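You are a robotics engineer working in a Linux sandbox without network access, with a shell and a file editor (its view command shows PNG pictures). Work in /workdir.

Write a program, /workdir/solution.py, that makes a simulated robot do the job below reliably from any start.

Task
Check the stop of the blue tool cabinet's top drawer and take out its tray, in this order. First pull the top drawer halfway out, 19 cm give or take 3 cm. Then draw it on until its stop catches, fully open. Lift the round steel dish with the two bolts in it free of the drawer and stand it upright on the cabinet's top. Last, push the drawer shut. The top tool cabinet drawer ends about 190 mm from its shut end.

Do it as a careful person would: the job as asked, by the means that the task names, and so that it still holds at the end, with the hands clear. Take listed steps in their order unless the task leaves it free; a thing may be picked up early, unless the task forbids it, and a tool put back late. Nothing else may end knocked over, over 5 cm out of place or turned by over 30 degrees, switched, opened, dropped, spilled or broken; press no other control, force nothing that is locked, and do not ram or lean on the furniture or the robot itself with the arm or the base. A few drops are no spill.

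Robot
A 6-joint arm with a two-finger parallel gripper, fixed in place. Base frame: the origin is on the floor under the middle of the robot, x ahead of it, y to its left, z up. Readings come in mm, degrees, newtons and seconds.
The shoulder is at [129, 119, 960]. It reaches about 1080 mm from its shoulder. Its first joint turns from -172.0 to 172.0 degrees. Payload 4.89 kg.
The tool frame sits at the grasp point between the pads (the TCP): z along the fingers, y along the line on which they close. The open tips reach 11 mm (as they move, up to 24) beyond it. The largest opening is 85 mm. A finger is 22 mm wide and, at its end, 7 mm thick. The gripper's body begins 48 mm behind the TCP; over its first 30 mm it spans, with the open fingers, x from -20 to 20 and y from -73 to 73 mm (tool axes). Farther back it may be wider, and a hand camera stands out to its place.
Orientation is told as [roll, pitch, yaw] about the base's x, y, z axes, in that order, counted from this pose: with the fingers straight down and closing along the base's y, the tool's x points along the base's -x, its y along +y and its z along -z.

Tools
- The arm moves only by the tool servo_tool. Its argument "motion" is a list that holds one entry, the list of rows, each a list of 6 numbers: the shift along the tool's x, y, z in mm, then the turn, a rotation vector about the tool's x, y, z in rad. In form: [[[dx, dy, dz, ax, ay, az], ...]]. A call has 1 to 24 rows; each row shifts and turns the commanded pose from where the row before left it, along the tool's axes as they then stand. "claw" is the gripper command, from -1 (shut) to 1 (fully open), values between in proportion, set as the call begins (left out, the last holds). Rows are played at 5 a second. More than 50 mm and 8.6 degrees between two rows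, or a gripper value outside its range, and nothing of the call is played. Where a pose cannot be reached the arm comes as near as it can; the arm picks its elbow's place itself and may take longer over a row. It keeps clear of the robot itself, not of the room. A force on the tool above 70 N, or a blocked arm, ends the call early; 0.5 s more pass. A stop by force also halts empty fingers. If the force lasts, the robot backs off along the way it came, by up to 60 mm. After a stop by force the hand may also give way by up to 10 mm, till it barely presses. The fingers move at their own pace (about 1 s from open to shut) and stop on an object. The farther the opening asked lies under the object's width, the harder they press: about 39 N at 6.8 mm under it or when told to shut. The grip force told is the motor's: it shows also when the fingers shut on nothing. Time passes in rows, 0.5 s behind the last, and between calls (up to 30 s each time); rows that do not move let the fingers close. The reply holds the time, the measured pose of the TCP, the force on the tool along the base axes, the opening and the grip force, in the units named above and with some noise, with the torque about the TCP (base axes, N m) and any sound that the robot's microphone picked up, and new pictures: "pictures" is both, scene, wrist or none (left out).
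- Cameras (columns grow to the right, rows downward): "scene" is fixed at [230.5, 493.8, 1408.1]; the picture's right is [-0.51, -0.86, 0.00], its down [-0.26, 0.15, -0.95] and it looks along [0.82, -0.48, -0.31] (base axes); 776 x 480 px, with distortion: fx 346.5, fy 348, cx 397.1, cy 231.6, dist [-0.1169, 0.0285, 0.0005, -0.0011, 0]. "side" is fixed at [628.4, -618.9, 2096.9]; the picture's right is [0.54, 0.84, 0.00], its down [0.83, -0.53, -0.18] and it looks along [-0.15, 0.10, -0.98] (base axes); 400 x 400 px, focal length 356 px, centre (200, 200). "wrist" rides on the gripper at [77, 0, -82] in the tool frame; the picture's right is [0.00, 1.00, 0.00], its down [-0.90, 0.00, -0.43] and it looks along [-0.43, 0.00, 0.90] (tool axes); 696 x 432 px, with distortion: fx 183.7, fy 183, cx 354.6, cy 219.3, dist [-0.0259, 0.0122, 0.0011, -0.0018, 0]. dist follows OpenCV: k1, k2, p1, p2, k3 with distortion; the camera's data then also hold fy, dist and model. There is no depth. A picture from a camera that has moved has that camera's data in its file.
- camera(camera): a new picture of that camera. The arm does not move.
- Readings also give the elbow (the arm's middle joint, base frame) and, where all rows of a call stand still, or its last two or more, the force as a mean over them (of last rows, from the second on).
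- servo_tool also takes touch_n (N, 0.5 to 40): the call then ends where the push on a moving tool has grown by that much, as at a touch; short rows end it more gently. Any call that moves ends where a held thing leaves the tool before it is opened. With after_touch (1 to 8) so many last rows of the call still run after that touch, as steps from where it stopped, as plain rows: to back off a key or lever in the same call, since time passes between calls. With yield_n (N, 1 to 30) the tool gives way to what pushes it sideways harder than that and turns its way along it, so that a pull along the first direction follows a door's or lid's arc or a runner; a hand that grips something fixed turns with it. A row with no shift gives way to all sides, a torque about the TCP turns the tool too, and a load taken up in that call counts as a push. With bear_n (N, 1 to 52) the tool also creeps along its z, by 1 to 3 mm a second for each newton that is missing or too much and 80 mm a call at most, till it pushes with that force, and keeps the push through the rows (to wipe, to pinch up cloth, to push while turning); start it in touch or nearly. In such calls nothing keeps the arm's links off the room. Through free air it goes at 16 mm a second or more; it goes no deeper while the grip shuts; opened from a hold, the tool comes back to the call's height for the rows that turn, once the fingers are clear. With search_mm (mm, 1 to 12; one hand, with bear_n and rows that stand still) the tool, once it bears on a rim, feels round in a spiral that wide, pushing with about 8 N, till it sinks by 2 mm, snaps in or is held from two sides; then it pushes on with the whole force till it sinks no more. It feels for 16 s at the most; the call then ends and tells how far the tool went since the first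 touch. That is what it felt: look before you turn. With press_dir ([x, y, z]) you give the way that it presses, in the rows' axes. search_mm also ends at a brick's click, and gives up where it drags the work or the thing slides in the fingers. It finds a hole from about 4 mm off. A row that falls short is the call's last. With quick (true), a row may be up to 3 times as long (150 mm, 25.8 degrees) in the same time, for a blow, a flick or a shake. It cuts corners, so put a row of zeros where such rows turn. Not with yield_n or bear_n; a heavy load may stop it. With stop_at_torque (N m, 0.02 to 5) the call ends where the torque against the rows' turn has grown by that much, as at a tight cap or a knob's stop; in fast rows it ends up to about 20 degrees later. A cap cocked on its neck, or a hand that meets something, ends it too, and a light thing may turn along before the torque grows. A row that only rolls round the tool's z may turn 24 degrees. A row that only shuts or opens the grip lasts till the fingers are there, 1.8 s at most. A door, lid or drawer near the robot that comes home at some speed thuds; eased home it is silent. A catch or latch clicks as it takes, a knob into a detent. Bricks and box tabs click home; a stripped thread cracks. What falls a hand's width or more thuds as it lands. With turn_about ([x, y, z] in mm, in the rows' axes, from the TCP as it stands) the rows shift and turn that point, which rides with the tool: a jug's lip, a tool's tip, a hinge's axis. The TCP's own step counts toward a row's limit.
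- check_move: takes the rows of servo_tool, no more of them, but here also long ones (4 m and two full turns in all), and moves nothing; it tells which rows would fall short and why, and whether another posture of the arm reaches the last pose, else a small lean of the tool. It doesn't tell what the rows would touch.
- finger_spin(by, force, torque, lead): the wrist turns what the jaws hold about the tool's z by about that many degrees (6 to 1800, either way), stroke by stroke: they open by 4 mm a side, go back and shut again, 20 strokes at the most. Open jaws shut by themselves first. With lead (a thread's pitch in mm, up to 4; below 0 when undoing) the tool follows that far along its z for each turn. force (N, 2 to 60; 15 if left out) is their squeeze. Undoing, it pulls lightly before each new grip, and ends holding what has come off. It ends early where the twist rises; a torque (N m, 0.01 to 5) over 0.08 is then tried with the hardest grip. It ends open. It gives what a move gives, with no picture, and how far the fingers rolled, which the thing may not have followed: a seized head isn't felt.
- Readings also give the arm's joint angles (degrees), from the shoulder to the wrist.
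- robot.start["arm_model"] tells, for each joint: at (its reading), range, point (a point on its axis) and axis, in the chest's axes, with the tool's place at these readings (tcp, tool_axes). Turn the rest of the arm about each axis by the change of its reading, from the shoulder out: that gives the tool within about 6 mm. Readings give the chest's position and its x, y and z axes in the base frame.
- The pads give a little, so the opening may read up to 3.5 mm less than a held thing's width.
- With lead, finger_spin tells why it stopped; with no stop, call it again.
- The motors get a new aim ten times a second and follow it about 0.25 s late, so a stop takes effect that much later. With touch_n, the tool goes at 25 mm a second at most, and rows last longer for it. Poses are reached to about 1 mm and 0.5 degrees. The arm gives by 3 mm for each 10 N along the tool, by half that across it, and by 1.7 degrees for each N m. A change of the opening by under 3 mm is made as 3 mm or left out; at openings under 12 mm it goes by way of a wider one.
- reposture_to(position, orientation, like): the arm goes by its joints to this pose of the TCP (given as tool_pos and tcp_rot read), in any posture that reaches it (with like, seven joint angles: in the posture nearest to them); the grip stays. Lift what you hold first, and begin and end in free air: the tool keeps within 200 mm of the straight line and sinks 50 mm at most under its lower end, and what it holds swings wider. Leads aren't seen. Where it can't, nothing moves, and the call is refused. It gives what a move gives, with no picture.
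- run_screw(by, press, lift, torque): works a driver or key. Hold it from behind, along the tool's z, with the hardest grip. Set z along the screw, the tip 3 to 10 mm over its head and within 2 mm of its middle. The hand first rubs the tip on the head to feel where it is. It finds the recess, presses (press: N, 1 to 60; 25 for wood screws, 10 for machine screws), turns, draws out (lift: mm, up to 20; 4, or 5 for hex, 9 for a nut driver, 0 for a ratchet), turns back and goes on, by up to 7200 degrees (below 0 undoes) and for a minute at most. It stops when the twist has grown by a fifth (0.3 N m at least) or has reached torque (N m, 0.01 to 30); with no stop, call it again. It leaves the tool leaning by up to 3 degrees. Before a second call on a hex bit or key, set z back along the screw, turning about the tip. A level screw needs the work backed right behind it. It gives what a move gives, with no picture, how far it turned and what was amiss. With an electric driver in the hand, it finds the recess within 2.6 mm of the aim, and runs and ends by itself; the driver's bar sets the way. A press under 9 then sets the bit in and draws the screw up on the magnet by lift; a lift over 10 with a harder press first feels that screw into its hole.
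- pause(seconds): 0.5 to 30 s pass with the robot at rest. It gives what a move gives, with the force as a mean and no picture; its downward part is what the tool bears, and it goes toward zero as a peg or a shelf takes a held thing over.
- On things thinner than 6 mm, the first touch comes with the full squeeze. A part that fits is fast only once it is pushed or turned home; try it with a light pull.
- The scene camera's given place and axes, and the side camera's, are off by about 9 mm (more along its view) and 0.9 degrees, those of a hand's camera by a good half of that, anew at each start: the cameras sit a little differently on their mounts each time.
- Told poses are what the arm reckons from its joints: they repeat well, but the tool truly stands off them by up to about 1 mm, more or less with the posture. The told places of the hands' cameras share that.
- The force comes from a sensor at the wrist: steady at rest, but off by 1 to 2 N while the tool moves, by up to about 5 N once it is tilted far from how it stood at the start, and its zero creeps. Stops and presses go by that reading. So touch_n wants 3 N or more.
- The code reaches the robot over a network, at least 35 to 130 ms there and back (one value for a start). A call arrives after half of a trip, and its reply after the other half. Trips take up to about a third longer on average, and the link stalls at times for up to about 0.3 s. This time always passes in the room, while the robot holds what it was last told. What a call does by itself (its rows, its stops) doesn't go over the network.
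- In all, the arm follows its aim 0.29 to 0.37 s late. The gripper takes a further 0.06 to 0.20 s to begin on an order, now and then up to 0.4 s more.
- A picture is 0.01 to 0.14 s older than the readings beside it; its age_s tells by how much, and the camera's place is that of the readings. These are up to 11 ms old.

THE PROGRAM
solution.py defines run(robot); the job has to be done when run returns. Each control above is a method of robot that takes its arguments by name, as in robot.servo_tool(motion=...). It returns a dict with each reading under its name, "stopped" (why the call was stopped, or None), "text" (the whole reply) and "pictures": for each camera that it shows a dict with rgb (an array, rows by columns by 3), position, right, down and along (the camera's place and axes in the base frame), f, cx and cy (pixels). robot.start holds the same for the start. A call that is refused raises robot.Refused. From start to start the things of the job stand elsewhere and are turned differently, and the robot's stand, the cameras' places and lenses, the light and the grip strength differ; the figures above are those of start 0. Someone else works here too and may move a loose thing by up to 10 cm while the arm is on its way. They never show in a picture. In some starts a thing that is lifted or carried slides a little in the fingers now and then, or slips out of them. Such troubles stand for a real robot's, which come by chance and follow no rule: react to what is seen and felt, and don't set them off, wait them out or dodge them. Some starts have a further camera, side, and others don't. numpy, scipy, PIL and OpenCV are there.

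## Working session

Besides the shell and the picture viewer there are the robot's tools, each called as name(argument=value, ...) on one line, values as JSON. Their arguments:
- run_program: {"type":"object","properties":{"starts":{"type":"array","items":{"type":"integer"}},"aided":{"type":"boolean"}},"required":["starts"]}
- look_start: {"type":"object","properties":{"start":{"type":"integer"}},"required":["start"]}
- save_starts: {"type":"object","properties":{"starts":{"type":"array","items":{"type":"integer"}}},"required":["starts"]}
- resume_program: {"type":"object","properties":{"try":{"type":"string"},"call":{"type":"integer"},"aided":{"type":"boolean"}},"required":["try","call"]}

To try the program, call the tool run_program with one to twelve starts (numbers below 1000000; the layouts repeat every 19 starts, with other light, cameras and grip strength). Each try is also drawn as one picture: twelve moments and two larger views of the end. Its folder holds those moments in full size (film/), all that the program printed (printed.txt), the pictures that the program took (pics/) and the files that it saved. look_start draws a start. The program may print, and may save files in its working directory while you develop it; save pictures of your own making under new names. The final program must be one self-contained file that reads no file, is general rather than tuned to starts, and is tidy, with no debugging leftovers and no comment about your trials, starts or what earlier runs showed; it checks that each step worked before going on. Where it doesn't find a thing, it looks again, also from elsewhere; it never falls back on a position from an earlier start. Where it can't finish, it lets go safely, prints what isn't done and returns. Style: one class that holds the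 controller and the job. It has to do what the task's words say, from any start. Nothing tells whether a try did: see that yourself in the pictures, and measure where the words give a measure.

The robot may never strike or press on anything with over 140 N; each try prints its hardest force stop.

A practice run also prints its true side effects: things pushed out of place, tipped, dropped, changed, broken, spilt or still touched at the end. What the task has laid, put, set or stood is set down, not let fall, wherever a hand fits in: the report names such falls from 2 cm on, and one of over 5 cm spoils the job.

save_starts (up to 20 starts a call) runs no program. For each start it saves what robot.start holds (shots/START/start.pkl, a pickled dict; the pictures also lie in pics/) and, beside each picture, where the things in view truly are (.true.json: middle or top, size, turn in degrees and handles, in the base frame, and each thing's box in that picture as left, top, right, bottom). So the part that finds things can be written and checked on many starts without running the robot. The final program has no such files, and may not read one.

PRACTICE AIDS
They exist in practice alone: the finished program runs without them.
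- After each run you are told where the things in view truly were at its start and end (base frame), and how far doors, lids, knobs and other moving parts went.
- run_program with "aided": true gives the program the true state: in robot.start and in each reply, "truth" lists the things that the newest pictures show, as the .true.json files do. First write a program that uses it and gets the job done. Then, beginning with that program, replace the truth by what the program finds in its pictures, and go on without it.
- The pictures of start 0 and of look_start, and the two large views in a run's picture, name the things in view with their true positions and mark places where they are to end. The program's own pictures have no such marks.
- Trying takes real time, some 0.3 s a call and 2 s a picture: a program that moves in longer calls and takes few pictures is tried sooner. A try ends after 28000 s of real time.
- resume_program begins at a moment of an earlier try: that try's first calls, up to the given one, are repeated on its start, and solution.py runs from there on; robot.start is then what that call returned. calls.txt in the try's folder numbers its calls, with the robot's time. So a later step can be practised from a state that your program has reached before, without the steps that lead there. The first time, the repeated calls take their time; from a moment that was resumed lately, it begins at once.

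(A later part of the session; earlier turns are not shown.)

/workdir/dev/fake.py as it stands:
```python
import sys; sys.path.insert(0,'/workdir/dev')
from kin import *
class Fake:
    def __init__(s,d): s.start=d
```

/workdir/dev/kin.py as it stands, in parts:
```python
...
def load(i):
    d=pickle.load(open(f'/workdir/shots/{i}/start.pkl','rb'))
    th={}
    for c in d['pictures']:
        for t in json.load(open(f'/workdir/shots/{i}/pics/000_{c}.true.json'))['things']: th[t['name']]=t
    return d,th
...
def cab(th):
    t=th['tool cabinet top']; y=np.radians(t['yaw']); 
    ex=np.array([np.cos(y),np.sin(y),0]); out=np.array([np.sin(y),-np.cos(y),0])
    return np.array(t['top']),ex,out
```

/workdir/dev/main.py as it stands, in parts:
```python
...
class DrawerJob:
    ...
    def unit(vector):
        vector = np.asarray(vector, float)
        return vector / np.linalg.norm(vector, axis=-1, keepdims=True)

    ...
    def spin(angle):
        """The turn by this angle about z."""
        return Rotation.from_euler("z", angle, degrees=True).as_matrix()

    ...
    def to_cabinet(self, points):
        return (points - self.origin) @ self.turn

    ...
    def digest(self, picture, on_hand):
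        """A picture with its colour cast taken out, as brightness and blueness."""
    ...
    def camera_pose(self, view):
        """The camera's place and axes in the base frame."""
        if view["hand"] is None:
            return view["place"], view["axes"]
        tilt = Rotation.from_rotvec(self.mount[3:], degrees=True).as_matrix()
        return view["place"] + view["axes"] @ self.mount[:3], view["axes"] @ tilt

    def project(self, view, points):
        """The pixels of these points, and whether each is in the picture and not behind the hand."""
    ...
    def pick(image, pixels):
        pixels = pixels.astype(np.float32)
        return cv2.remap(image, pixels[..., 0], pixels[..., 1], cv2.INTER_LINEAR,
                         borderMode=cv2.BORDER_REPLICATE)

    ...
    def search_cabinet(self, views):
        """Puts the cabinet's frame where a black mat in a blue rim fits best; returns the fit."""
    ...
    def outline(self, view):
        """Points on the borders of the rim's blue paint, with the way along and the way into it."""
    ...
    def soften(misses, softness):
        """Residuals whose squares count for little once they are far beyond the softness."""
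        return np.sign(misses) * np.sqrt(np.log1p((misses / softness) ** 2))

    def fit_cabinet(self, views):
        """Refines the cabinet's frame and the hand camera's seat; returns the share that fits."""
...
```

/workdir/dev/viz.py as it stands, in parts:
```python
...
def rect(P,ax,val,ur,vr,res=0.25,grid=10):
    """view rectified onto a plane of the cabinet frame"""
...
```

```bash
cd /workdir/dev; cat > c0.py <<'E'
from fake import *
import main
for i in range(19):
    d,th=load(i); t=th['tool cabinet top']; dr=th.get('top tool cabinet drawer')
    c,ex,out=cab(th)
    h=np.array(dr['handles'][0])-c if dr else None
    print(i,t['top'],t['yaw'],dr and dr['axis'], None if h is None else (round(h@ex,1),round(h@out,1)), list(d['pictures']), [k for k in th])
E
python c0.py; grep -h -i -A12 "truly\|true" ../runs/008_start1/printed.txt | head -30; cat ../runs/008_start1/printed.txt | cut -c1-250
```

```text
0 [755.0, -685.0, 960.0] -135.0 [-0.71, 0.71, 0.0] (np.float64(-0.7), np.float64(262.3)) ['scene', 'wrist', 'side'] ['top tool cabinet drawer', 'tool cabinet top']
1 [93.0, 967.0, 960.0] 45.0 [0.71, -0.71, 0.0] (np.float64(0.0), np.float64(261.6)) ['scene', 'wrist', 'side'] ['top tool cabinet drawer', 'tool cabinet top']
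2 [129.0, 1003.0, 960.0] 45.0 [0.71, -0.71, 0.0] (np.float64(-0.7), np.float64(262.3)) ['scene', 'wrist', 'side'] ['top tool cabinet drawer', 'tool cabinet top', 'bolt']
3 [58.0, 1003.0, 960.0] 45.0 [0.71, -0.71, 0.0] (np.float64(-0.7), np.float64(262.3)) ['scene', 'wrist', 'side'] ['top tool cabinet drawer', 'tool cabinet top', 'bolt']
4 [1073.0, -129.0, 960.0] -45.0 [-0.71, -0.71, 0.0] (np.float64(-0.0), np.float64(261.6)) ['scene', 'wrist', 'side'] ['top tool cabinet drawer', 'tool cabinet top']
5 [684.0, -755.0, 960.0] -135.0 [-0.71, 0.71, 0.0] (np.float64(-0.0), np.float64(261.6)) ['scene', 'wrist', 'side'] ['top tool cabinet drawer', 'tool cabinet top']
6 [250.0, -1018.0, 960.0] 180.0 [0.0, 1.0, 0.0] (np.float64(0.0), np.float64(262.0)) ['scene', 'wrist', 'side'] ['top tool cabinet drawer', 'tool cabinet top']
7 [850.0, 618.0, 960.0] 0.0 [0.0, -1.0, 0.0] (np.float64(0.0), np.float64(262.0)) ['scene', 'wrist', 'side'] ['top tool cabinet drawer', 'tool cabinet top']
8 [93.0, 967.0, 960.0] 45.0 [0.71, -0.71, 0.0] (np.float64(0.7), np.float64(262.3)) ['scene', 'wrist', 'side'] ['top tool cabinet drawer', 'tool cabinet top', 'bolt']
9 [850.0, 618.0, 960.0] 0.0 [0.0, -1.0, 0.0] (np.float64(0.0), np.float64(262.0)) ['scene', 'wrist', 'side'] ['top tool cabinet drawer', 'tool cabinet top']
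10 [93.0, 1038.0, 960.0] 45.0 [0.71, -0.71, 0.0] (np.float64(0.7), np.float64(262.3)) ['scene', 'wrist', 'side'] ['top tool cabinet drawer', 'tool cabinet top']
11 [58.0, 1003.0, 960.0] 45.0 [0.71, -0.71, 0.0] (np.float64(-0.7), np.float64(262.3)) ['scene', 'wrist', 'side'] ['top tool cabinet drawer', 'tool cabinet top']
12 [58.0, 1003.0, 960.0] 45.0 [0.71, -0.71, 0.0] (np.float64(-0.7), np.float64(262.3)) ['scene', 'wrist', 'side'] ['top tool cabinet drawer', 'tool cabinet top']
13 [600.0, -668.0, 960.0] 180.0 [0.0, 1.0, 0.0] (np.float64(0.0), np.float64(262.0)) ['scene', 'wrist', 'side'] ['top tool cabinet drawer', 'tool cabinet top', 'bolt']
14 [164.0, 1038.0, 960.0] 45.0 [0.71, -0.71, 0.0] (np.float64(0.0), np.float64(261.6)) ['scene', 'wrist', 'side'] ['top tool cabinet drawer', 'tool cabinet top']
15 [23.0, 1038.0, 960.0] 45.0 [0.71, -0.71, 0.0] (np.float64(0.0), np.float64(261.6)) ['scene', 'wrist', 'side'] ['top tool cabinet drawer', 'tool cabinet top']
16 [800.0, 718.0, 960.0] 0.0 [0.0, -1.0, 0.0] (np.float64(0.0), np.float64(262.0)) ['scene', 'wrist', 'side'] ['top tool cabinet drawer', 'tool cabinet top']
17 [128.0, 1073.0, 960.0] 45.0 [0.71, -0.71, 0.0] (np.float64(0.7), np.float64(262.3)) ['scene', 'wrist', 'side'] ['top tool cabinet drawer', 'tool cabinet top']
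18 [750.0, 718.0, 960.0] 0.0 [0.0, -1.0, 0.0] (np.float64(0.0), np.float64(262.0)) ['scene', 'wrist', 'side'] ['top tool cabinet drawer', 'tool cabinet top']
   t7 n26 {} p [ -63.5  440.8 1421.2] F [-0.4  0.2 -0.4] w 85.3 0.1 q [ 89  -8  62  75  90 -90] 
  look v01 
 search_cabinet -> 0.8271223306655884 origin [100. 960.   0.] yaw 45.00 mount [0.0, 0.0, 0.0, 0.0, 0.0, 0.0] (0.3s)
   t10 n9 {} p [-177.6 -162.5 1377.3] F [-0.2  0.5 -1.3] w 85.3 0.0 q [  75   20   42   92   84 -101] 
 take_best -> [array([-176.6, -162.5, 1375.7]), array([ 36.8,  33.8, -86.6])] look best [(1.0, -0.25)] (0.0s)
  look v02 
 search_cabinet -> 0.678790807723999 origin [ 90. 980.   0.] yaw 45.00 mount [0.0, 0.0, 0.0, 0.0, 0.0, 0.0] (0.2s)
 fit_cabinet -> 0.8812785388127854 origin [ 78.3 962.    0. ] yaw 44.26 mount [5.62, -4.22, 8.79, -1.45, -0.23, 0.82] (0.1s)
   t18 n25 {} p [-148.5 -147.1 1322.1] F [-0.9  0.2 -0.9] w 85.3 0.0 q [ 77  22  49 100  84  79] 
 take_best -> [array([-149.4, -147.6, 1323.7]), array([ 35.6,  35.1, -86.6])] look best [(1.0, -0.25)] (0.0s)
  look v03 
   t22 n13 {} p [ -70.8 -124.4 1223. ] F [-0.6  0.8 -1.2] w 85.3 0.0 q [ 76  38  33  91  86 -10] 
 take_best -> [array([ -71.2, -124.1, 1223.1]), array([ 25.4,  22.9, -94. ])] look best [(1.0, -0.17)] (0.0s)
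  look v04 
 fit_cabinet -> 0.7645161290322581 origin [102.2 974.4   0. ] yaw 44.97 mount [0.53, -0.81, -2.44, -0.03, 0.04, 0.32] (0.2s)
   t26 n15 {} p [ -39.1 -251.8 1185. ] F [-0.1  0.5 -0.5] w 85.3 0.0 q [66 38 35 83 88 80] 
 take_best -> [array([ -38.7, -252.2, 1184.1]), array([ 14.9,   8.9, -98.5])] look best [(1.0, -0.08)] (0.0s)
  look v05 
   t33 n26 {} p [ -38.6 -251.9 1183.3] F [-0.2 -0.1  0.1] w 85.3 0.0 q [  66   38   35   83   89 -100] 
 take_best -> [array([ -38.7, -252.2, 1184.1]), array([ 14.9,   8.9, -98.5])] look best [(1.0, -0.08)] (0.0s)
  look v06 
```

```bash
cd /workdir/dev; cat > cal.py <<'E'
from fake import *
import main, pickle, glob, cv2
from main import *
def job(start):
    d,th=load(start%19); j=main.DrawerJob(Fake(d)); t=th['tool cabinet top']
    j.origin=np.r_[t['top'][:2],0.]; j.turn=j.spin(t['yaw']); j.cabinet_known=True
    return j
def view(j,f):
    v=pickle.load(open(f,'rb')); j.position,j.axes,j.opening=v['hand']
    w=j.digest(v['P'],True); w['rgb']=v['P']['rgb']; w['pk']=v; return w
def draw(j,w,pts,k=2,col=(255,255,0),im=None):
    if im is None: im=cv2.resize(w['rgb'],None,fx=k,fy=k,interpolation=cv2.INTER_CUBIC)
    px,vis=j.project(w,pts)
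    for p in px[vis]: cv2.circle(im,tuple(int(round(x*16)) for x in (p+0.5)*k-0.5),12,col,-1,cv2.LINE_AA,4)
    return im
def save(im,n='z'): cv2.imwrite(f'/workdir/pics/{n}.png',np.ascontiguousarray(im[:,:,::-1]))
E
cat > c1.py <<'E'
from cal import *
import sys
s=int(sys.argv[1]); j=job(s)
for n in sys.argv[2:]:
    w=view(j,f'/workdir/runs/008_start{s}/v{n}.pkl')
    save(draw(j,w,j.outline(w)[0]),'z'+n)
E
python c1.py 1 02 04
```

```text
(no output)
```

View /workdir/pics/z02.png

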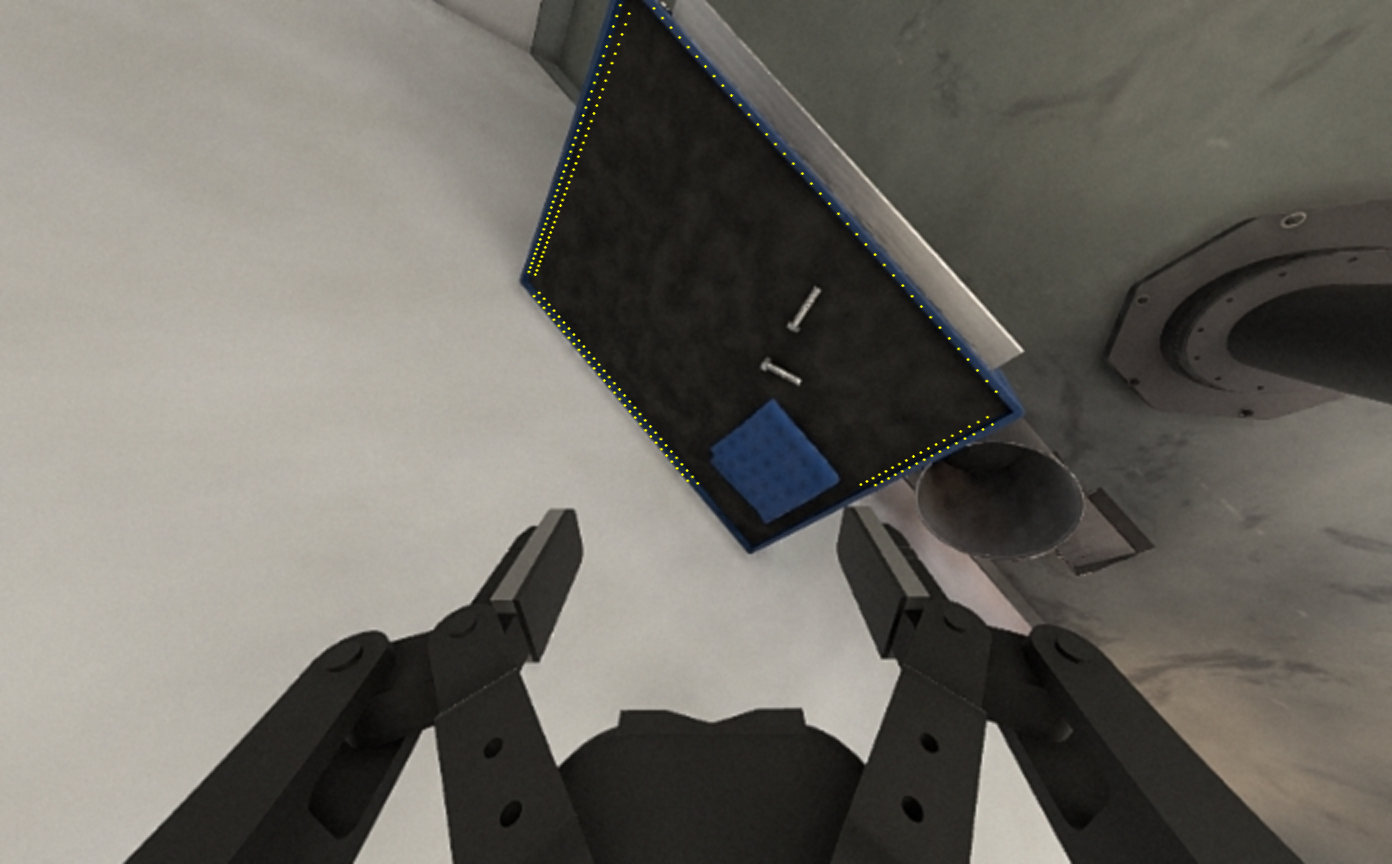

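View /workdir/pics/z04.png

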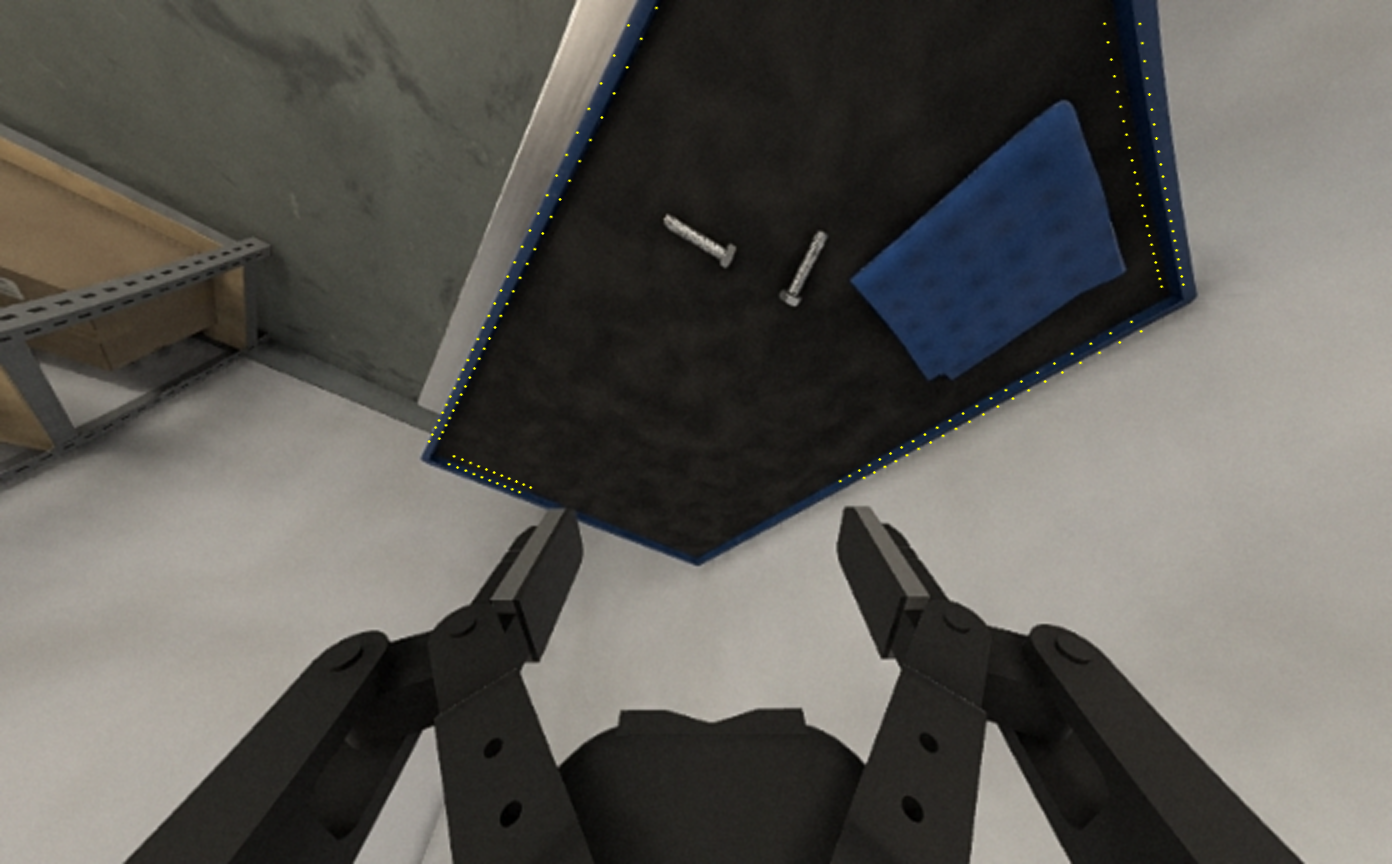

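```bash
cd /workdir/dev; cat > c2.py <<'E'
from cal import *
import sys
np.set_printoptions(precision=2,suppress=True,linewidth=200)
S=[1,3,4,5,6,7,13,16]
J={s:job(s) for s in S}
W={s:[view(J[s],f) for f in sorted(glob.glob(f'/workdir/runs/008_start{s}/v0*.pkl'))] for s in S}
J[0]=job(0); W[0]=[view(J[0],f'/workdir/runs/007_start0/v{n:02d}.pkl') for n in (1,2,3,4)]; S=S+[0]
S=[s for s in S if len(W[s])>1]
# dims: outerX, innerX, outerY front, innerY front, outerY back, inner back, rimz, matz, bias outer px, bias inner px, bias inner-foot px
def outline(j,w,D):
    eye=j.to_cabinet(j.camera_pose(w)[0]); P=[];A=[];I=[];K=[]
    for n,(out,o,i,L) in enumerate(((X,D[0],D[1],228),(-X,D[0],D[1],228),(-Y,D[2],D[3],338),(Y,D[4],D[5],338))):
        al=np.cross(Z,out); top=eye@out>[328,328,218,218][n]
        B=[(i,D[6] if top else D[7],out,1 if top else 2)]
        if eye@out<[325,325,215,215][n]: B.append((o,D[6],-out,0))
        for d,h,ip,k in B:
            for s in np.linspace(30-L,L-30,40): P.append(d*out+s*al+h*Z);A.append(al);I.append(ip);K.append(k+3*n)
    return np.array(P),np.array(A),np.array(I),np.array(K)
def match(j,w,b,reach):
    P,A,I,K=b
    px,vis=j.project(w,P)
    n=j.unit(j.project(w,P+A)[0]-px+1e-9)[:,::-1]*[1,-1]
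    n*=np.sign(np.sum((j.project(w,P+I)[0]-px)*n,1))[:,None]
    off=np.arange(-reach-1,reach+1.01,0.25)
    pr=j.pick(w['blue'],px[:,None]+off[:,None]*n[:,None]); r=pr[:,8:]-pr[:,:-8]; pk=r.argmax(1)
    f=vis&(r.max(1)>8)&(pk>0)&(pk<r.shape[1]-1)
    return f,px+off[pk+4][:,None]*n,n,vis
D0=np.array([339,330,229,220,229,220,969,960,0,0,0.]); v=np.r_[D0,np.zeros(6*len(S))]
for reach,soft in ((6,2),(4,1),(2.5,.6),(2.5,.5)):
    M={}
    for a,s in enumerate(S):
        J[s].mount=v[11+6*a:17+6*a]
        M[s]=[match(J[s],w,outline(J[s],w,v),reach) for w in W[s]]
        for w in W[s]: w['m0']=J[s].mount.copy()
    def miss(v,kinds=False):
        R=[];KK=[]
        for a,s in enumerate(S):
            for w,(f,px,n,vis) in zip(W[s],M[s]):
                J[s].mount=w['m0']; P,_,_,K=outline(J[s],w,v); J[s].mount=v[11+6*a:17+6*a]
                R.append((np.sum((J[s].project(w,P)[0]-px)*n,1)+v[8:11][K%3])[f]); KK.append(K[f])
        return (np.concatenate(R),np.concatenate(KK)) if kinds else np.concatenate(R)
    def cost(v):
        m=v[11:].reshape(-1,6)
        return np.r_[J[1].soften(miss(v),soft),(m[:,:3]/2).ravel(),(m[:,3:]/.3).ravel(),v[8:11]*2]
    v=least_squares(cost,v,max_nfev=10).x
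    r,K=miss(v,True); print(reach,v[:11],'inl',np.mean(abs(r)<1),len(r)/sum(m[3].sum() for s in S for m in M[s]),'mad',np.median(abs(r)))
print(v[11:].reshape(-1,6))
for k in range(12): print(k,(K==k).sum(),np.median(r[K==k]).round(2) if (K==k).any() else '',np.median(abs(r[K==k])).round(2) if (K==k).any() else '')
pickle.dump({s:v[11+6*a:17+6*a] for a,s in enumerate(S)},open('mounts.pkl','wb'))
E
time python c2.py
```

```text
6 [339.34 330.68 228.29 221.04 228.99 220.47 967.83 959.33  -0.15   0.21  -0.24] inl 0.9490808094167438 0.9442987386037217 mad 0.3138978914656069
4 [339.58 330.71 228.47 221.2  229.17 220.38 968.24 959.82  -0.07   0.2   -0.29] inl 0.933910891089109 0.9910462406476144 mad 0.3063761023089063
2.5 [339.76 330.87 228.68 221.43 229.25 220.43 968.51 960.16  -0.     0.17  -0.38] inl 0.9230769230769231 0.9918908956874309 mad 0.2885809697691981
2.5 [340.07 331.07 228.98 221.63 229.49 220.52 968.64 960.33   0.05   0.11  -0.42] inl 0.9232685600398605 0.9886699507389163 mad 0.27145231247485446
[[ 1.44 -2.59 -3.29 -0.24  0.09  0.19]
 [-0.25  0.16 -3.41 -0.12  0.12  0.2 ]
 [-3.33  5.45 -5.16  0.    0.13 -0.58]
 [ 0.93 -4.33 -5.07 -0.44 -0.05 -0.  ]
 [ 1.82 -1.39 -1.78 -0.24 -0.14 -0.47]
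 [-1.51 -4.05 -4.97  0.37  0.46  0.17]
 [-5.88 -0.84  0.4  -0.55 -0.2   0.54]
 [-0.84 -0.69 -2.12  0.34  0.44 -0.01]
 [ 1.09  1.89 -3.36  0.5   0.44 -0.  ]]
0 1156 -0.02 0.25
1 0  
2 1204 0.11 0.32
3 692 0.19 0.47
4 53 0.18 0.18
5 688 -0.32 0.4
6 475 -0.02 0.26
7 1053 -0.07 0.32
8 489 0.11 0.32
9 1091 0.0 0.24
10 0  
11 1127 0.09 0.15
real	2m43.127s
user	2m49.230s
sys	0m0.324s
```

```bash
cd /workdir/dev; export OMP_NUM_THREADS=1 OPENBLAS_NUM_THREADS=1; nproc; cat > c3.py <<'E'
from cal import *
import sys
np.set_printoptions(precision=2,suppress=True,linewidth=200)
S=[1,3,4,6,7,13,16,0]
def fl(s): return [f'/workdir/runs/{"007" if s==0 else "008"}_start{s}/v0{n}.pkl' for n in map(int,sys.argv[1])]
for hw,hd,rw,rz in ((340,229.3,8.7,968.6),(340,230,9,970),(340,230,10,972),(340,230,10,970)):
  main.HALF_WIDTH,main.HALF_DEPTH,main.RIM_WIDTH,main.RIM_Z=hw,hd,rw,rz
  print(hw,hd,rw,rz)
  for s in S:
    j=job(s); o,t=j.origin.copy(),j.turn.copy(); W=[view(j,f) for f in fl(s)]
    j.search_cabinet(W[:1]); e0=(j.origin-o)@t
    sh=j.fit_cabinet(W)
    print(s,round(sh,2),e0[:2],((j.origin-o)@t)[:2],np.degrees(np.arctan2((t.T@j.turn)[1,0],(t.T@j.turn)[0,0])).round(2),j.mount)
E
time python c3.py 234
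```

```text
1
340 229.3 8.7 968.6
1 0.99 [14.14  4.24] [ 1.61 -1.44] 0.02 [-0.32 -0.73 -3.21 -0.04  0.13  0.25]
3 0.98 [13.44 -3.54] [-0.79 -1.21] 0.0 [-0.33  0.53 -3.63 -0.1   0.18  0.07]
4 1.0 [-1.41 -2.83] [0.16 0.47] 0.09 [-2.36  5.41 -5.53 -0.03  0.08 -0.68]
6 0.94 [10.  2.] [ 1.78 -1.61] -0.19 [ 2.31 -1.33 -2.64 -0.23 -0.27 -0.37]
7 0.98 [ 0. 12.] [-2.1  -0.01] 0.23 [-0.95 -5.13 -6.99  0.19  0.57 -0.12]
13 0.96 [10.  2.] [-1.22  0.88] 0.17 [-5.83  1.63  0.75 -0.41 -0.12  0.3 ]
16 0.99 [10.  2.] [ 1.69 -0.89] 0.08 [ 0.89 -0.12 -2.63  0.33  0.36 -0.23]
0 0.99 [0.   7.07] [-1.02 -1.52] -0.28 [ 4.05  1.67 -4.08  0.45  0.18  0.07]
340 230 9 970
1 0.99 [14.14  4.24] [ 0.96 -1.51] -0.24 [-0.32 -0.49 -4.35 -0.06  0.04  0.51]
3 1.0 [-0.71 -3.54] [-1.39 -1.27] -0.15 [-0.08  1.02 -4.67 -0.1   0.11  0.23]
4 0.99 [-1.41 -2.83] [-0.68  0.23] -0.05 [-2.64  5.74 -6.71 -0.04  0.04 -0.52]
6 0.93 [10. -8.] [ 2.14 -2.08] -0.12 [ 2.03 -1.47 -3.6  -0.29 -0.22 -0.43]
7 0.98 [ 0. 12.] [-2.94 -0.12] 0.05 [-1.12 -4.71 -8.26  0.19  0.52  0.06]
13 0.94 [10.  2.] [-0.55  0.81] 0.42 [-5.37  1.33 -0.69 -0.49 -0.08  0.04]
16 1.0 [10. 12.] [ 0.96 -1.12] -0.07 [ 0.82  0.4  -3.74  0.34  0.3  -0.07]
0 0.99 [0.   7.07] [-0.93 -1.8 ] -0.28 [ 4.14  1.39 -5.17  0.37  0.17  0.07]
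340 230 10 972
1 0.81 [14.14  4.24] [ 1.09 -2.14] 0.21 [-1.73 -1.54 -4.01 -0.15  0.23  0.15]
3 0.87 [-0.71 -3.54] [-1.81 -2.16] 0.04 [-0.47  1.13 -4.38 -0.1   0.17  0.11]
4 0.85 [-8.49 -9.9 ] [-1.34 -0.58] -0.03 [-4.18  5.94 -6.86 -0.06  0.1  -0.42]
6 0.77 [10. -8.] [ 2.45 -3.47] -0.27 [ 1.78 -1.52 -3.61 -0.35 -0.24 -0.27]
7 0.86 [-10.  12.] [-3.56 -1.04] 0.13 [-3.21 -4.74 -8.56  0.17  0.63  0.15]
13 0.73 [10.  2.] [0.46 0.3 ] 0.48 [-3.35  1.18 -1.32 -0.49 -0.17 -0.07]
16 0.86 [10. 12.] [ 0.08 -2.11] -0.03 [ 0.23  1.2  -3.42  0.38  0.34 -0.04]
0 0.89 [0.   7.07] [-0.77 -2.81] -0.06 [ 2.85  1.34 -5.49  0.29  0.34 -0.06]
340 230 10 970
1 0.9 [14.14  4.24] [ 1.32 -1.95] -0.03 [-0.73 -0.86 -3.3  -0.07  0.11  0.36]
3 0.92 [-0.71 -3.54] [-1.02 -1.68] 0.02 [-0.4   1.05 -3.55 -0.07  0.16  0.11]
4 0.9 [-1.41 -2.83] [-0.54 -0.14] -0.02 [-4.13  5.38 -5.84 -0.05  0.15 -0.51]
6 0.92 [10. -8.] [ 1.73 -2.47] -0.32 [ 2.15 -1.53 -2.67 -0.3  -0.29 -0.28]
7 0.9 [ 0. 12.] [-2.75 -0.49] 0.11 [-2.82 -5.   -7.4   0.18  0.63  0.08]
13 0.86 [10.  2.] [-0.46  0.7 ] 0.47 [-4.03  0.65 -0.1  -0.52 -0.16 -0.03]
16 0.9 [10. 12.] [ 1.19 -1.48] 0.05 [ 0.56  0.57 -2.45  0.37  0.35 -0.17]
0 0.99 [0.   7.07] [-0.86 -2.23] -0.17 [ 3.75  1.34 -4.31  0.36  0.24 -0.  ]
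real	0m16.074s
user	0m15.805s
sys	0m0.248s
```

```bash
cd /workdir/dev; cut -c1-330 ../runs/008_start5/printed.txt | head -20; cat > c4.py <<'E'
from fake import *
for i in range(19):
    d,th=load(i); c,ex,out=cab(th); P=d['pictures']['scene']
    sh=np.array([129,119,0])
    print(i,np.round(P['position']),np.round(P['along'],2),'side',np.round(d['pictures']['side']['position']),'tcp',d['tool_pos'],np.round(d['joint angles']).astype(int), np.array(d['arm_model']['point'][0])+d['chest position'])
E
python c4.py
```

```text
   t3 n9 {} p [ 230.6 -443.3 1398.2] F [0.4 0.5 0.6] w 85.1 0.1 q [-85  -6  64  76  90 -90] ["out of reach, approached as far as the arm can: row 9 (row 9: the arm would meet the robot's body; short by 29"]
  look v01 
 search_cabinet -> 0.8807432055473328 origin [ 670. -750.    0.] yaw -135.00 mount [0.0, 0.0, 0.0, 0.0, 0.0, 0.0] (0.3s)
   t6 n9 {} p [ -24.8 -238.6 1376.1] F [-0.6 -1.1 -0.3] w 85.1 0.1 q [ -64   22   41   92   84 -101] 
 take_best -> [array([ -24.5, -238.7, 1375.7]), array([  5.1,  49.7, -86.6])] look best [(1.0, -0.25)] (0.0s)
  look v02 
 search_cabinet -> 0.6515060663223267 origin [ 680. -760.    0.] yaw -138.00 mount [0.0, 0.0, 0.0, 0.0, 0.0, 0.0] (0.2s)
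 fit_cabinet -> 0.9880239520958084 origin [ 681.3 -760.9    0. ] yaw -135.25 mount [-0.67, 0.5, -1.04, -0.27, -0.15, 0.1] (0.1s)
   t13 n26 {} p [ -19.8 -209.6 1323.8] F [-0.3 -1.1  0.6] w 85.1 0.1 q [-63  26  44  99  84  80] 
 take_best -> [array([ -20.2, -209. , 1323.7]), array([  4.8,  49.8, -86.6])] look best [(1.0, -0.25)] (0.0s)
  look v03 
   t16 n13 {} p [ -10.1 -155.7 1223.3] F [-0.2 -0.9  0.8] w 85.1 0.1 q [-62  39  32  91  86 -10] 
 take_best -> [array([  -9.8, -155.3, 1223.1]), array([  3.5,  34. , -94. ])] look best [(1.0, -0.17)] (0.0s)
  look v04 
 fit_cabinet -> 0.6885813148788927 origin [ 684.  -759.8    0. ] yaw -134.86 mount [6.33, -8.79, 5.74, -0.65, -0.61, -0.63] (0.2s)
   t20 n13 {} p [  -5.5 -273.1 1184.2] F [-0.4  0.2  0.2] w 85.1 0.1 q [-64  24  58  92  88  79] 
 take_best -> [array([  -5.9, -273.8, 1184.1]), array([  2.3,  17.2, -98.5])] look best [(1.0, -0.08)] (0.0s)
  look v05 
   t27 n26 {} p [  -5.9 -273.8 1183.5] F [-0.5  0.1  0.1] w 85.1 0.1 q [ -64   23   59   92   88 -102] 
 take_best -> [array([  -5.9, -273.8, 1184.1]), array([  2.3,  17.2, -98.5])] look best [(1.0, -0.08)] (0.0s)
0 [ 230.  494. 1408.] [ 0.82 -0.48 -0.31] side [ 628. -619. 2097.] tcp [545.9, -127.3, 1169.4] [-30  -1   0  87  86  90 -30] [ 60.    0.  960.1]
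1 [ 216.  500. 1560.] [-0.28  0.03 -0.96] side [ 399.  915. 2049.] tcp [-63.5, 445.6, 1167.1] [89 -7  0 93 86 90 89] [ 59.9   0.  959.9]
2 [ 212. -490. 1410.] [-0.65  0.74 -0.16] side [ 591.  959. 1988.] tcp [75.9, 468.7, 1174.7] [72 -6  0 91 85 90 72] [ 60.   0. 960.]
3 [ 216. -638. 1411.] [-0.31  0.95 -0.1 ] side [  56.  844. 2034.] tcp [91.0, 484.0, 1143.0] [70 -4  0 93 90 90 70] [ 59.9   0.  959.8]
4 [ 222.  638. 1407.] [ 0.2  -0.9  -0.38] side [ 756. -610. 1981.] tcp [381.0, -363.9, 1131.4] [-65  -3   0  95  92  90 -65] [ 6.010e+01 -2.000e-01  9.602e+02]
5 [ 396.  489. 1567.] [-0.29 -0.89 -0.36] side [ 847. -502. 2042.] tcp [240.3, -548.7, 1144.1] [-85  10   0  80  89  90 -85] [ 5.990e+01 -1.000e-01  9.599e+02]
6 [ 402.  640. 1405.] [ 0.13 -0.8  -0.58] side [ 557. -719. 2056.] tcp [479.4, -261.7, 1207.3] [-48  -2   0  82  81  90 -48] [5.990e+01 1.000e-01 9.599e+02]
7 [  55. -488. 1412.] [0.39 0.92 0.02] side [ 651.  571. 2029.] tcp [549.2, 110.5, 1180.7] [-3 -1  0 85 84 90 -3] [ 60.1   0.  959.9]
8 [  52.  652. 1560.] [ 0.11  0.18 -0.98] side [ 485.  844. 2024.] tcp [-22.7, 473.8, 1186.6] [84 -4  0 87 83 90 84] [ 6.000e+01 -1.000e-01  9.601e+02]
9 [  59. -641. 1412.] [0.72 0.7  0.04] side [ 745.  308. 2029.] tcp [556.1, 68.6, 1159.1] [-8 -1  0 89 88 90 -8] [ 60.1   0.  960. ]
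10 [ 393.  651. 1561.] [-0.54  0.06 -0.84] side [ 252.  659. 2101.] tcp [-124.8, 460.0, 1217.5] [96 -1  0 80 79 90 96] [ 59.9   0.  959.8]
11 [  48.  651. 1559.] [-0.12  0.07 -0.99] side [ 207.  829. 2095.] tcp [-120.1, 458.9, 1180.9] [96 -2  0 86 84 90 96] [5.990e+01 1.000e-01 9.602e+02]
12 [  43. -492. 1405.] [-0.58  0.61 -0.54] side [ 402.  805. 2044.] tcp [311.1, 466.2, 1166.7] [47  3  0 84 86 90 47] [ 5.990e+01 -1.000e-01  9.599e+02]
13 [  58. -646. 1403.] [ 0.65  0.28 -0.71] side [ 593. -673. 2020.] tcp [519.2, -211.2, 1157.3] [-40  -1   0  88  88  90 -40] [ 6.000e+01 -2.000e-01  9.599e+02]
14 [  59.  500. 1403.] [ 0.71  0.01 -0.71] side [ 119.  983. 2032.] tcp [428.6, 358.2, 1208.6] [29  1  0 79 80 90 29] [6.01e+01 2.00e-01 9.60e+02]
15 [ 224. -491. 1404.] [ 0.29  0.73 -0.61] side [ 296.  765. 2033.] tcp [237.7, 374.9, 1181.3] [ 46 -13   0  96  83  90  46] [ 59.9   0.  960.1]
16 [  55.  640. 1406.] [ 0.41 -0.8  -0.44] side [ 839.  679. 2028.] tcp [512.8, 78.4, 1173.5] [-7 -7  0 92 85 90 -7] [ 60.    0.  959.9]
17 [ 224. -639. 1408.] [ 0.32  0.89 -0.32] side [ 379.  819. 2098.] tcp [454.1, 298.0, 1160.3] [21 -2  0 90 88 90 21] [6.010e+01 1.000e-01 9.599e+02]
18 [ 230.  502. 1564.] [ 0.79  0.12 -0.6 ] side [1031.  172. 2022.] tcp [590.8, -63.4, 1119.5] [-21   4   0  90  93  90 -21] [5.980e+01 1.000e-01 9.601e+02]
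```

View /workdir/runs/008_start5/film.png

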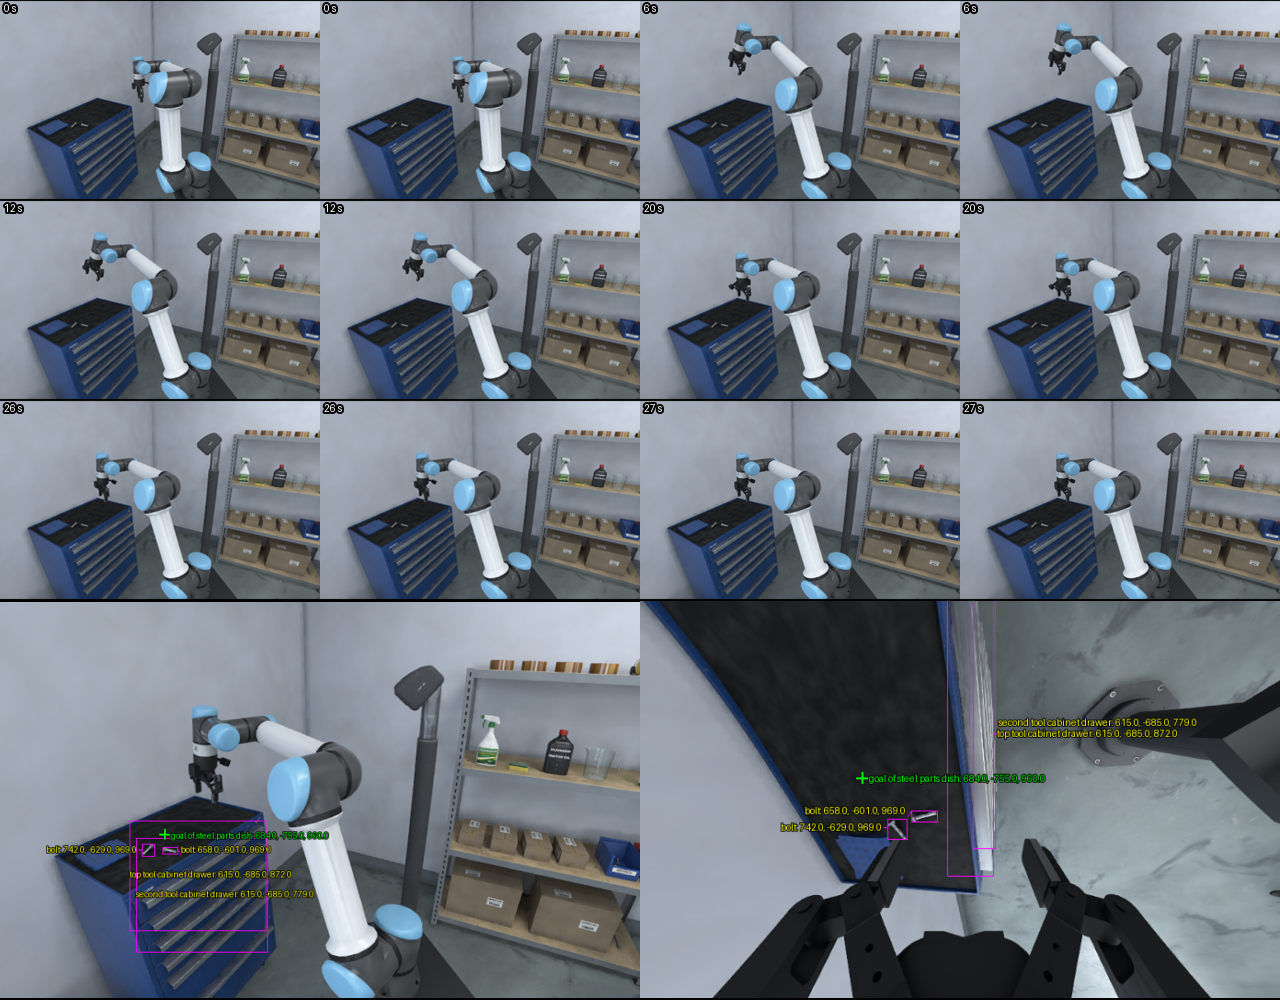

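```bash
cd /workdir/dev; cat > c5.py <<'E'
from cal import *
import viz
ims=[]
for i in (2,5,7,17):
    d,th=load(i); P=dict(d['pictures']['scene']); P['C']=np.eye(3); P['c']=np.zeros(3); P['position']=np.array(P['position'])
    ims.append(viz.rect(P,1,0,(-450,250),(900,1750),res=2,grid=50))
viz.save(np.hstack(ims))
E
python c5.py
```

```text
(no output)
```

View /workdir/pics/z.png

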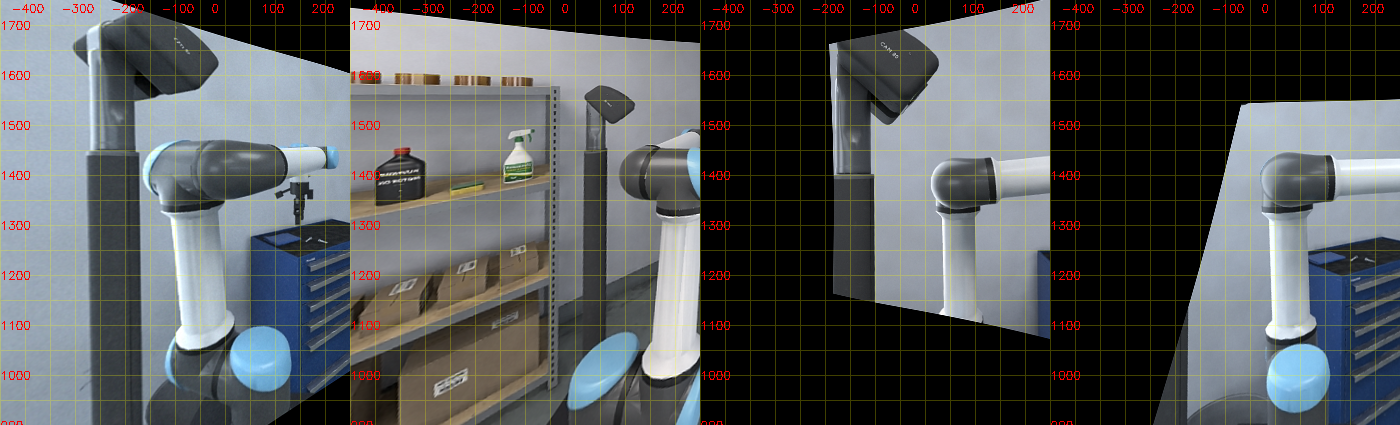

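```bash
cd /workdir/dev; grep -n "look\|see_dish\|fit_dish" ../runs/007_start0/printed.txt | cut -c1-200; cat > c6.py <<'E'
from cal import *
j=job(0); ims=[]
for n in (9,10,11,14):
    w=view(j,f'/workdir/runs/007_start0/v{n:02d}.pkl'); ims.append(w['rgb'])
save(np.vstack([np.hstack(ims[:2]),np.hstack(ims[2:])]))
E
python c6.py
```

```text
2:  look v01 [('top to', 0.0, array([ 685., -615.,  872.]), '')]
5: take_best -> [array([   1.8, -240. , 1375.7]), array([ -0.4,  50. , -86.6])] look best [(1.0, -0.25)] (0.0s)
6:  look v02 [('top to', 0.0, array([ -0. , -91.9, 872. ]), '')]
10: take_best -> [array([   1.6, -210. , 1323.7]), array([ -0.4,  50. , -86.6])] look best [(1.0, -0.25)] (0.0s)
11:  look v03 [('top to', 0.0, array([  -4.2, -104.1,  872. ]), '')]
13: take_best -> [array([   0.8, -155.8, 1223.1]), array([ -0.3,  34.2, -94. ])] look best [(1.0, -0.17)] (0.0s)
14:  look v04 [('top to', 0.0, array([  -4.2, -104.1,  872. ]), '')]
25: take_best -> [array([   0. , -376.2, 1188. ]), array([   0.,    0., -100.])] look best [(1.0, 0.0)] (0.0s)
26:  look v05 [('top to', 147.1, array([  -5.2, -249.5,  872. ]), '')]
36: take_best -> [array([   0. , -417.9, 1188. ]), array([   0.,    0., -100.])] look best [(1.0, 0.0)] (0.0s)
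37:  look v06 [('top to', 185.0, array([  -5.6, -287.7,  872. ]), ''), ('steel ', '', array([  -4.2, -144.9,  873. ]), 0)]
49: take_best -> [array([   0. , -608.8, 1188. ]), array([   0.,    0., -100.])] look best [(1.0, 0.0)] (0.0s)
50:  look v07 [('top to', 375.0, array([  -7.3, -477.2,  872. ]), ''), ('steel ', '', array([  -6. , -334.4,  873. ]), 0)]
54: take_best -> [array([   0., -419., 1112.]), array([   0.,    0., -100.])] look best [(1.0, 0.0)] (0.0s)
55:  look v08 [('top to', 375.0, array([  -7.3, -477.2,  872. ]), ''), ('steel ', '', array([  -6. , -334.4,  873. ]), 0)]
56: fit_dish -> (array([-163., -165., 1002.]), 0.0)  (0.0s)
57: fit_dish -> (array([  -9.7, -338.9,  894. ]), np.float64(0.953125))  (0.0s)
58: see_dish -> [  -9.7 -338.9  894. ]  (0.1s)
60: take_best -> [array([  -0.6, -182.6, 1241.9]), array([  0.2,  34.2, -94. ])] look best [(1.0, -0.17)] (0.0s)
61:  look v09 [('top to', 375.0, array([  -7.3, -477.2,  872. ]), ''), ('steel ', '', array([  -6. , -334.4,  873. ]), 0)]
64:  look v10 [('top to', 375.0, array([  -7.3, -477.2,  872. ]), ''), ('steel ', '', array([  -6. , -334.4,  873. ]), 0)]
65: fit_dish -> (array([ 163., -125., 1002.]), 0.0)  (0.0s)
66: fit_dish -> (array([ -16.8, -338.4,  894. ]), np.float64(0.6229508196721312))  (0.0s)
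67: see_dish -> [ -16.8 -338.4  894. ]  (0.1s)
72:  look v11 [('top to', 375.0, array([  -7.3, -477.2,  872. ]), ''), ('steel ', '', array([ -16.6, -335. ,  883. ]), 2)]
74:  look v12 [('top to', 375.0, array([  -7.3, -477.2,  872. ]), ''), ('steel ', '', array([ -16.6, -335. ,  884. ]), 2)]
76:  look v13 [('top to', 375.0, array([  -7.3, -477.2,  872. ]), ''), ('steel ', '', array([ -16.6, -335. , 1014. ]), 2)]
78:  look v14 [('top to', 375.0, array([  -7.3, -477.2,  872. ]), ''), ('steel ', '', array([  20.8, -116.1, 1015. ]), 2)]
83: take_best -> [array([  17.4, -208.9, 1246.3]), array([  1. ,  34.2, -94. ])] look best [(1.0, -0.17)] (0.0s)
84:  look v15 [('top to', 375.0, array([  -7.3, -477.2,  872. ]), ''), ('steel ', '', array([  20.1, -115.4,  981. ]), 0)]
85: fit_dish -> (array([  18.6, -116. , 1002. ]), np.float64(0.9777777777777777))  (0.0s)
86: fit_dish -> (array([-192.9, -274.8,  894. ]), np.float64(0.2876712328767123))  (0.0s)
87: see_dish -> [  18.6 -116.  1002. ]  (0.1s)
97: take_best -> [array([   0. , -236.2, 1188. ]), array([   0.,    0., -100.])] look best [(1.0, 0.0)] (0.0s)
98:  look v16 [('top to', -0.0, array([  -3.8, -102.5,  872. ]), ''), ('steel ', '', array([  20.1, -115.4,  981. ]), 0)]
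108: take_best -> [array([   0. , -234.5, 1188. ]), array([   0.,    0., -100.])] look best [(1.0, 0.0)] (0.0s)
109:  look v17 [('top to', -0.0, array([  -3.8, -102.5,  872. ]), ''), ('steel ', '', array([  20.1, -115.4,  981. ]), 0)]
119: take_best -> [array([   0. , -234.4, 1188. ]), array([   0.,    0., -100.])] look best [(1.0, 0.0)] (0.0s)
120:  look v18 [('top to', -0.0, array([  -3.8, -102.5,  872. ]), ''), ('steel ', '', array([  20.1, -115.4,  981. ]), 0)]
```

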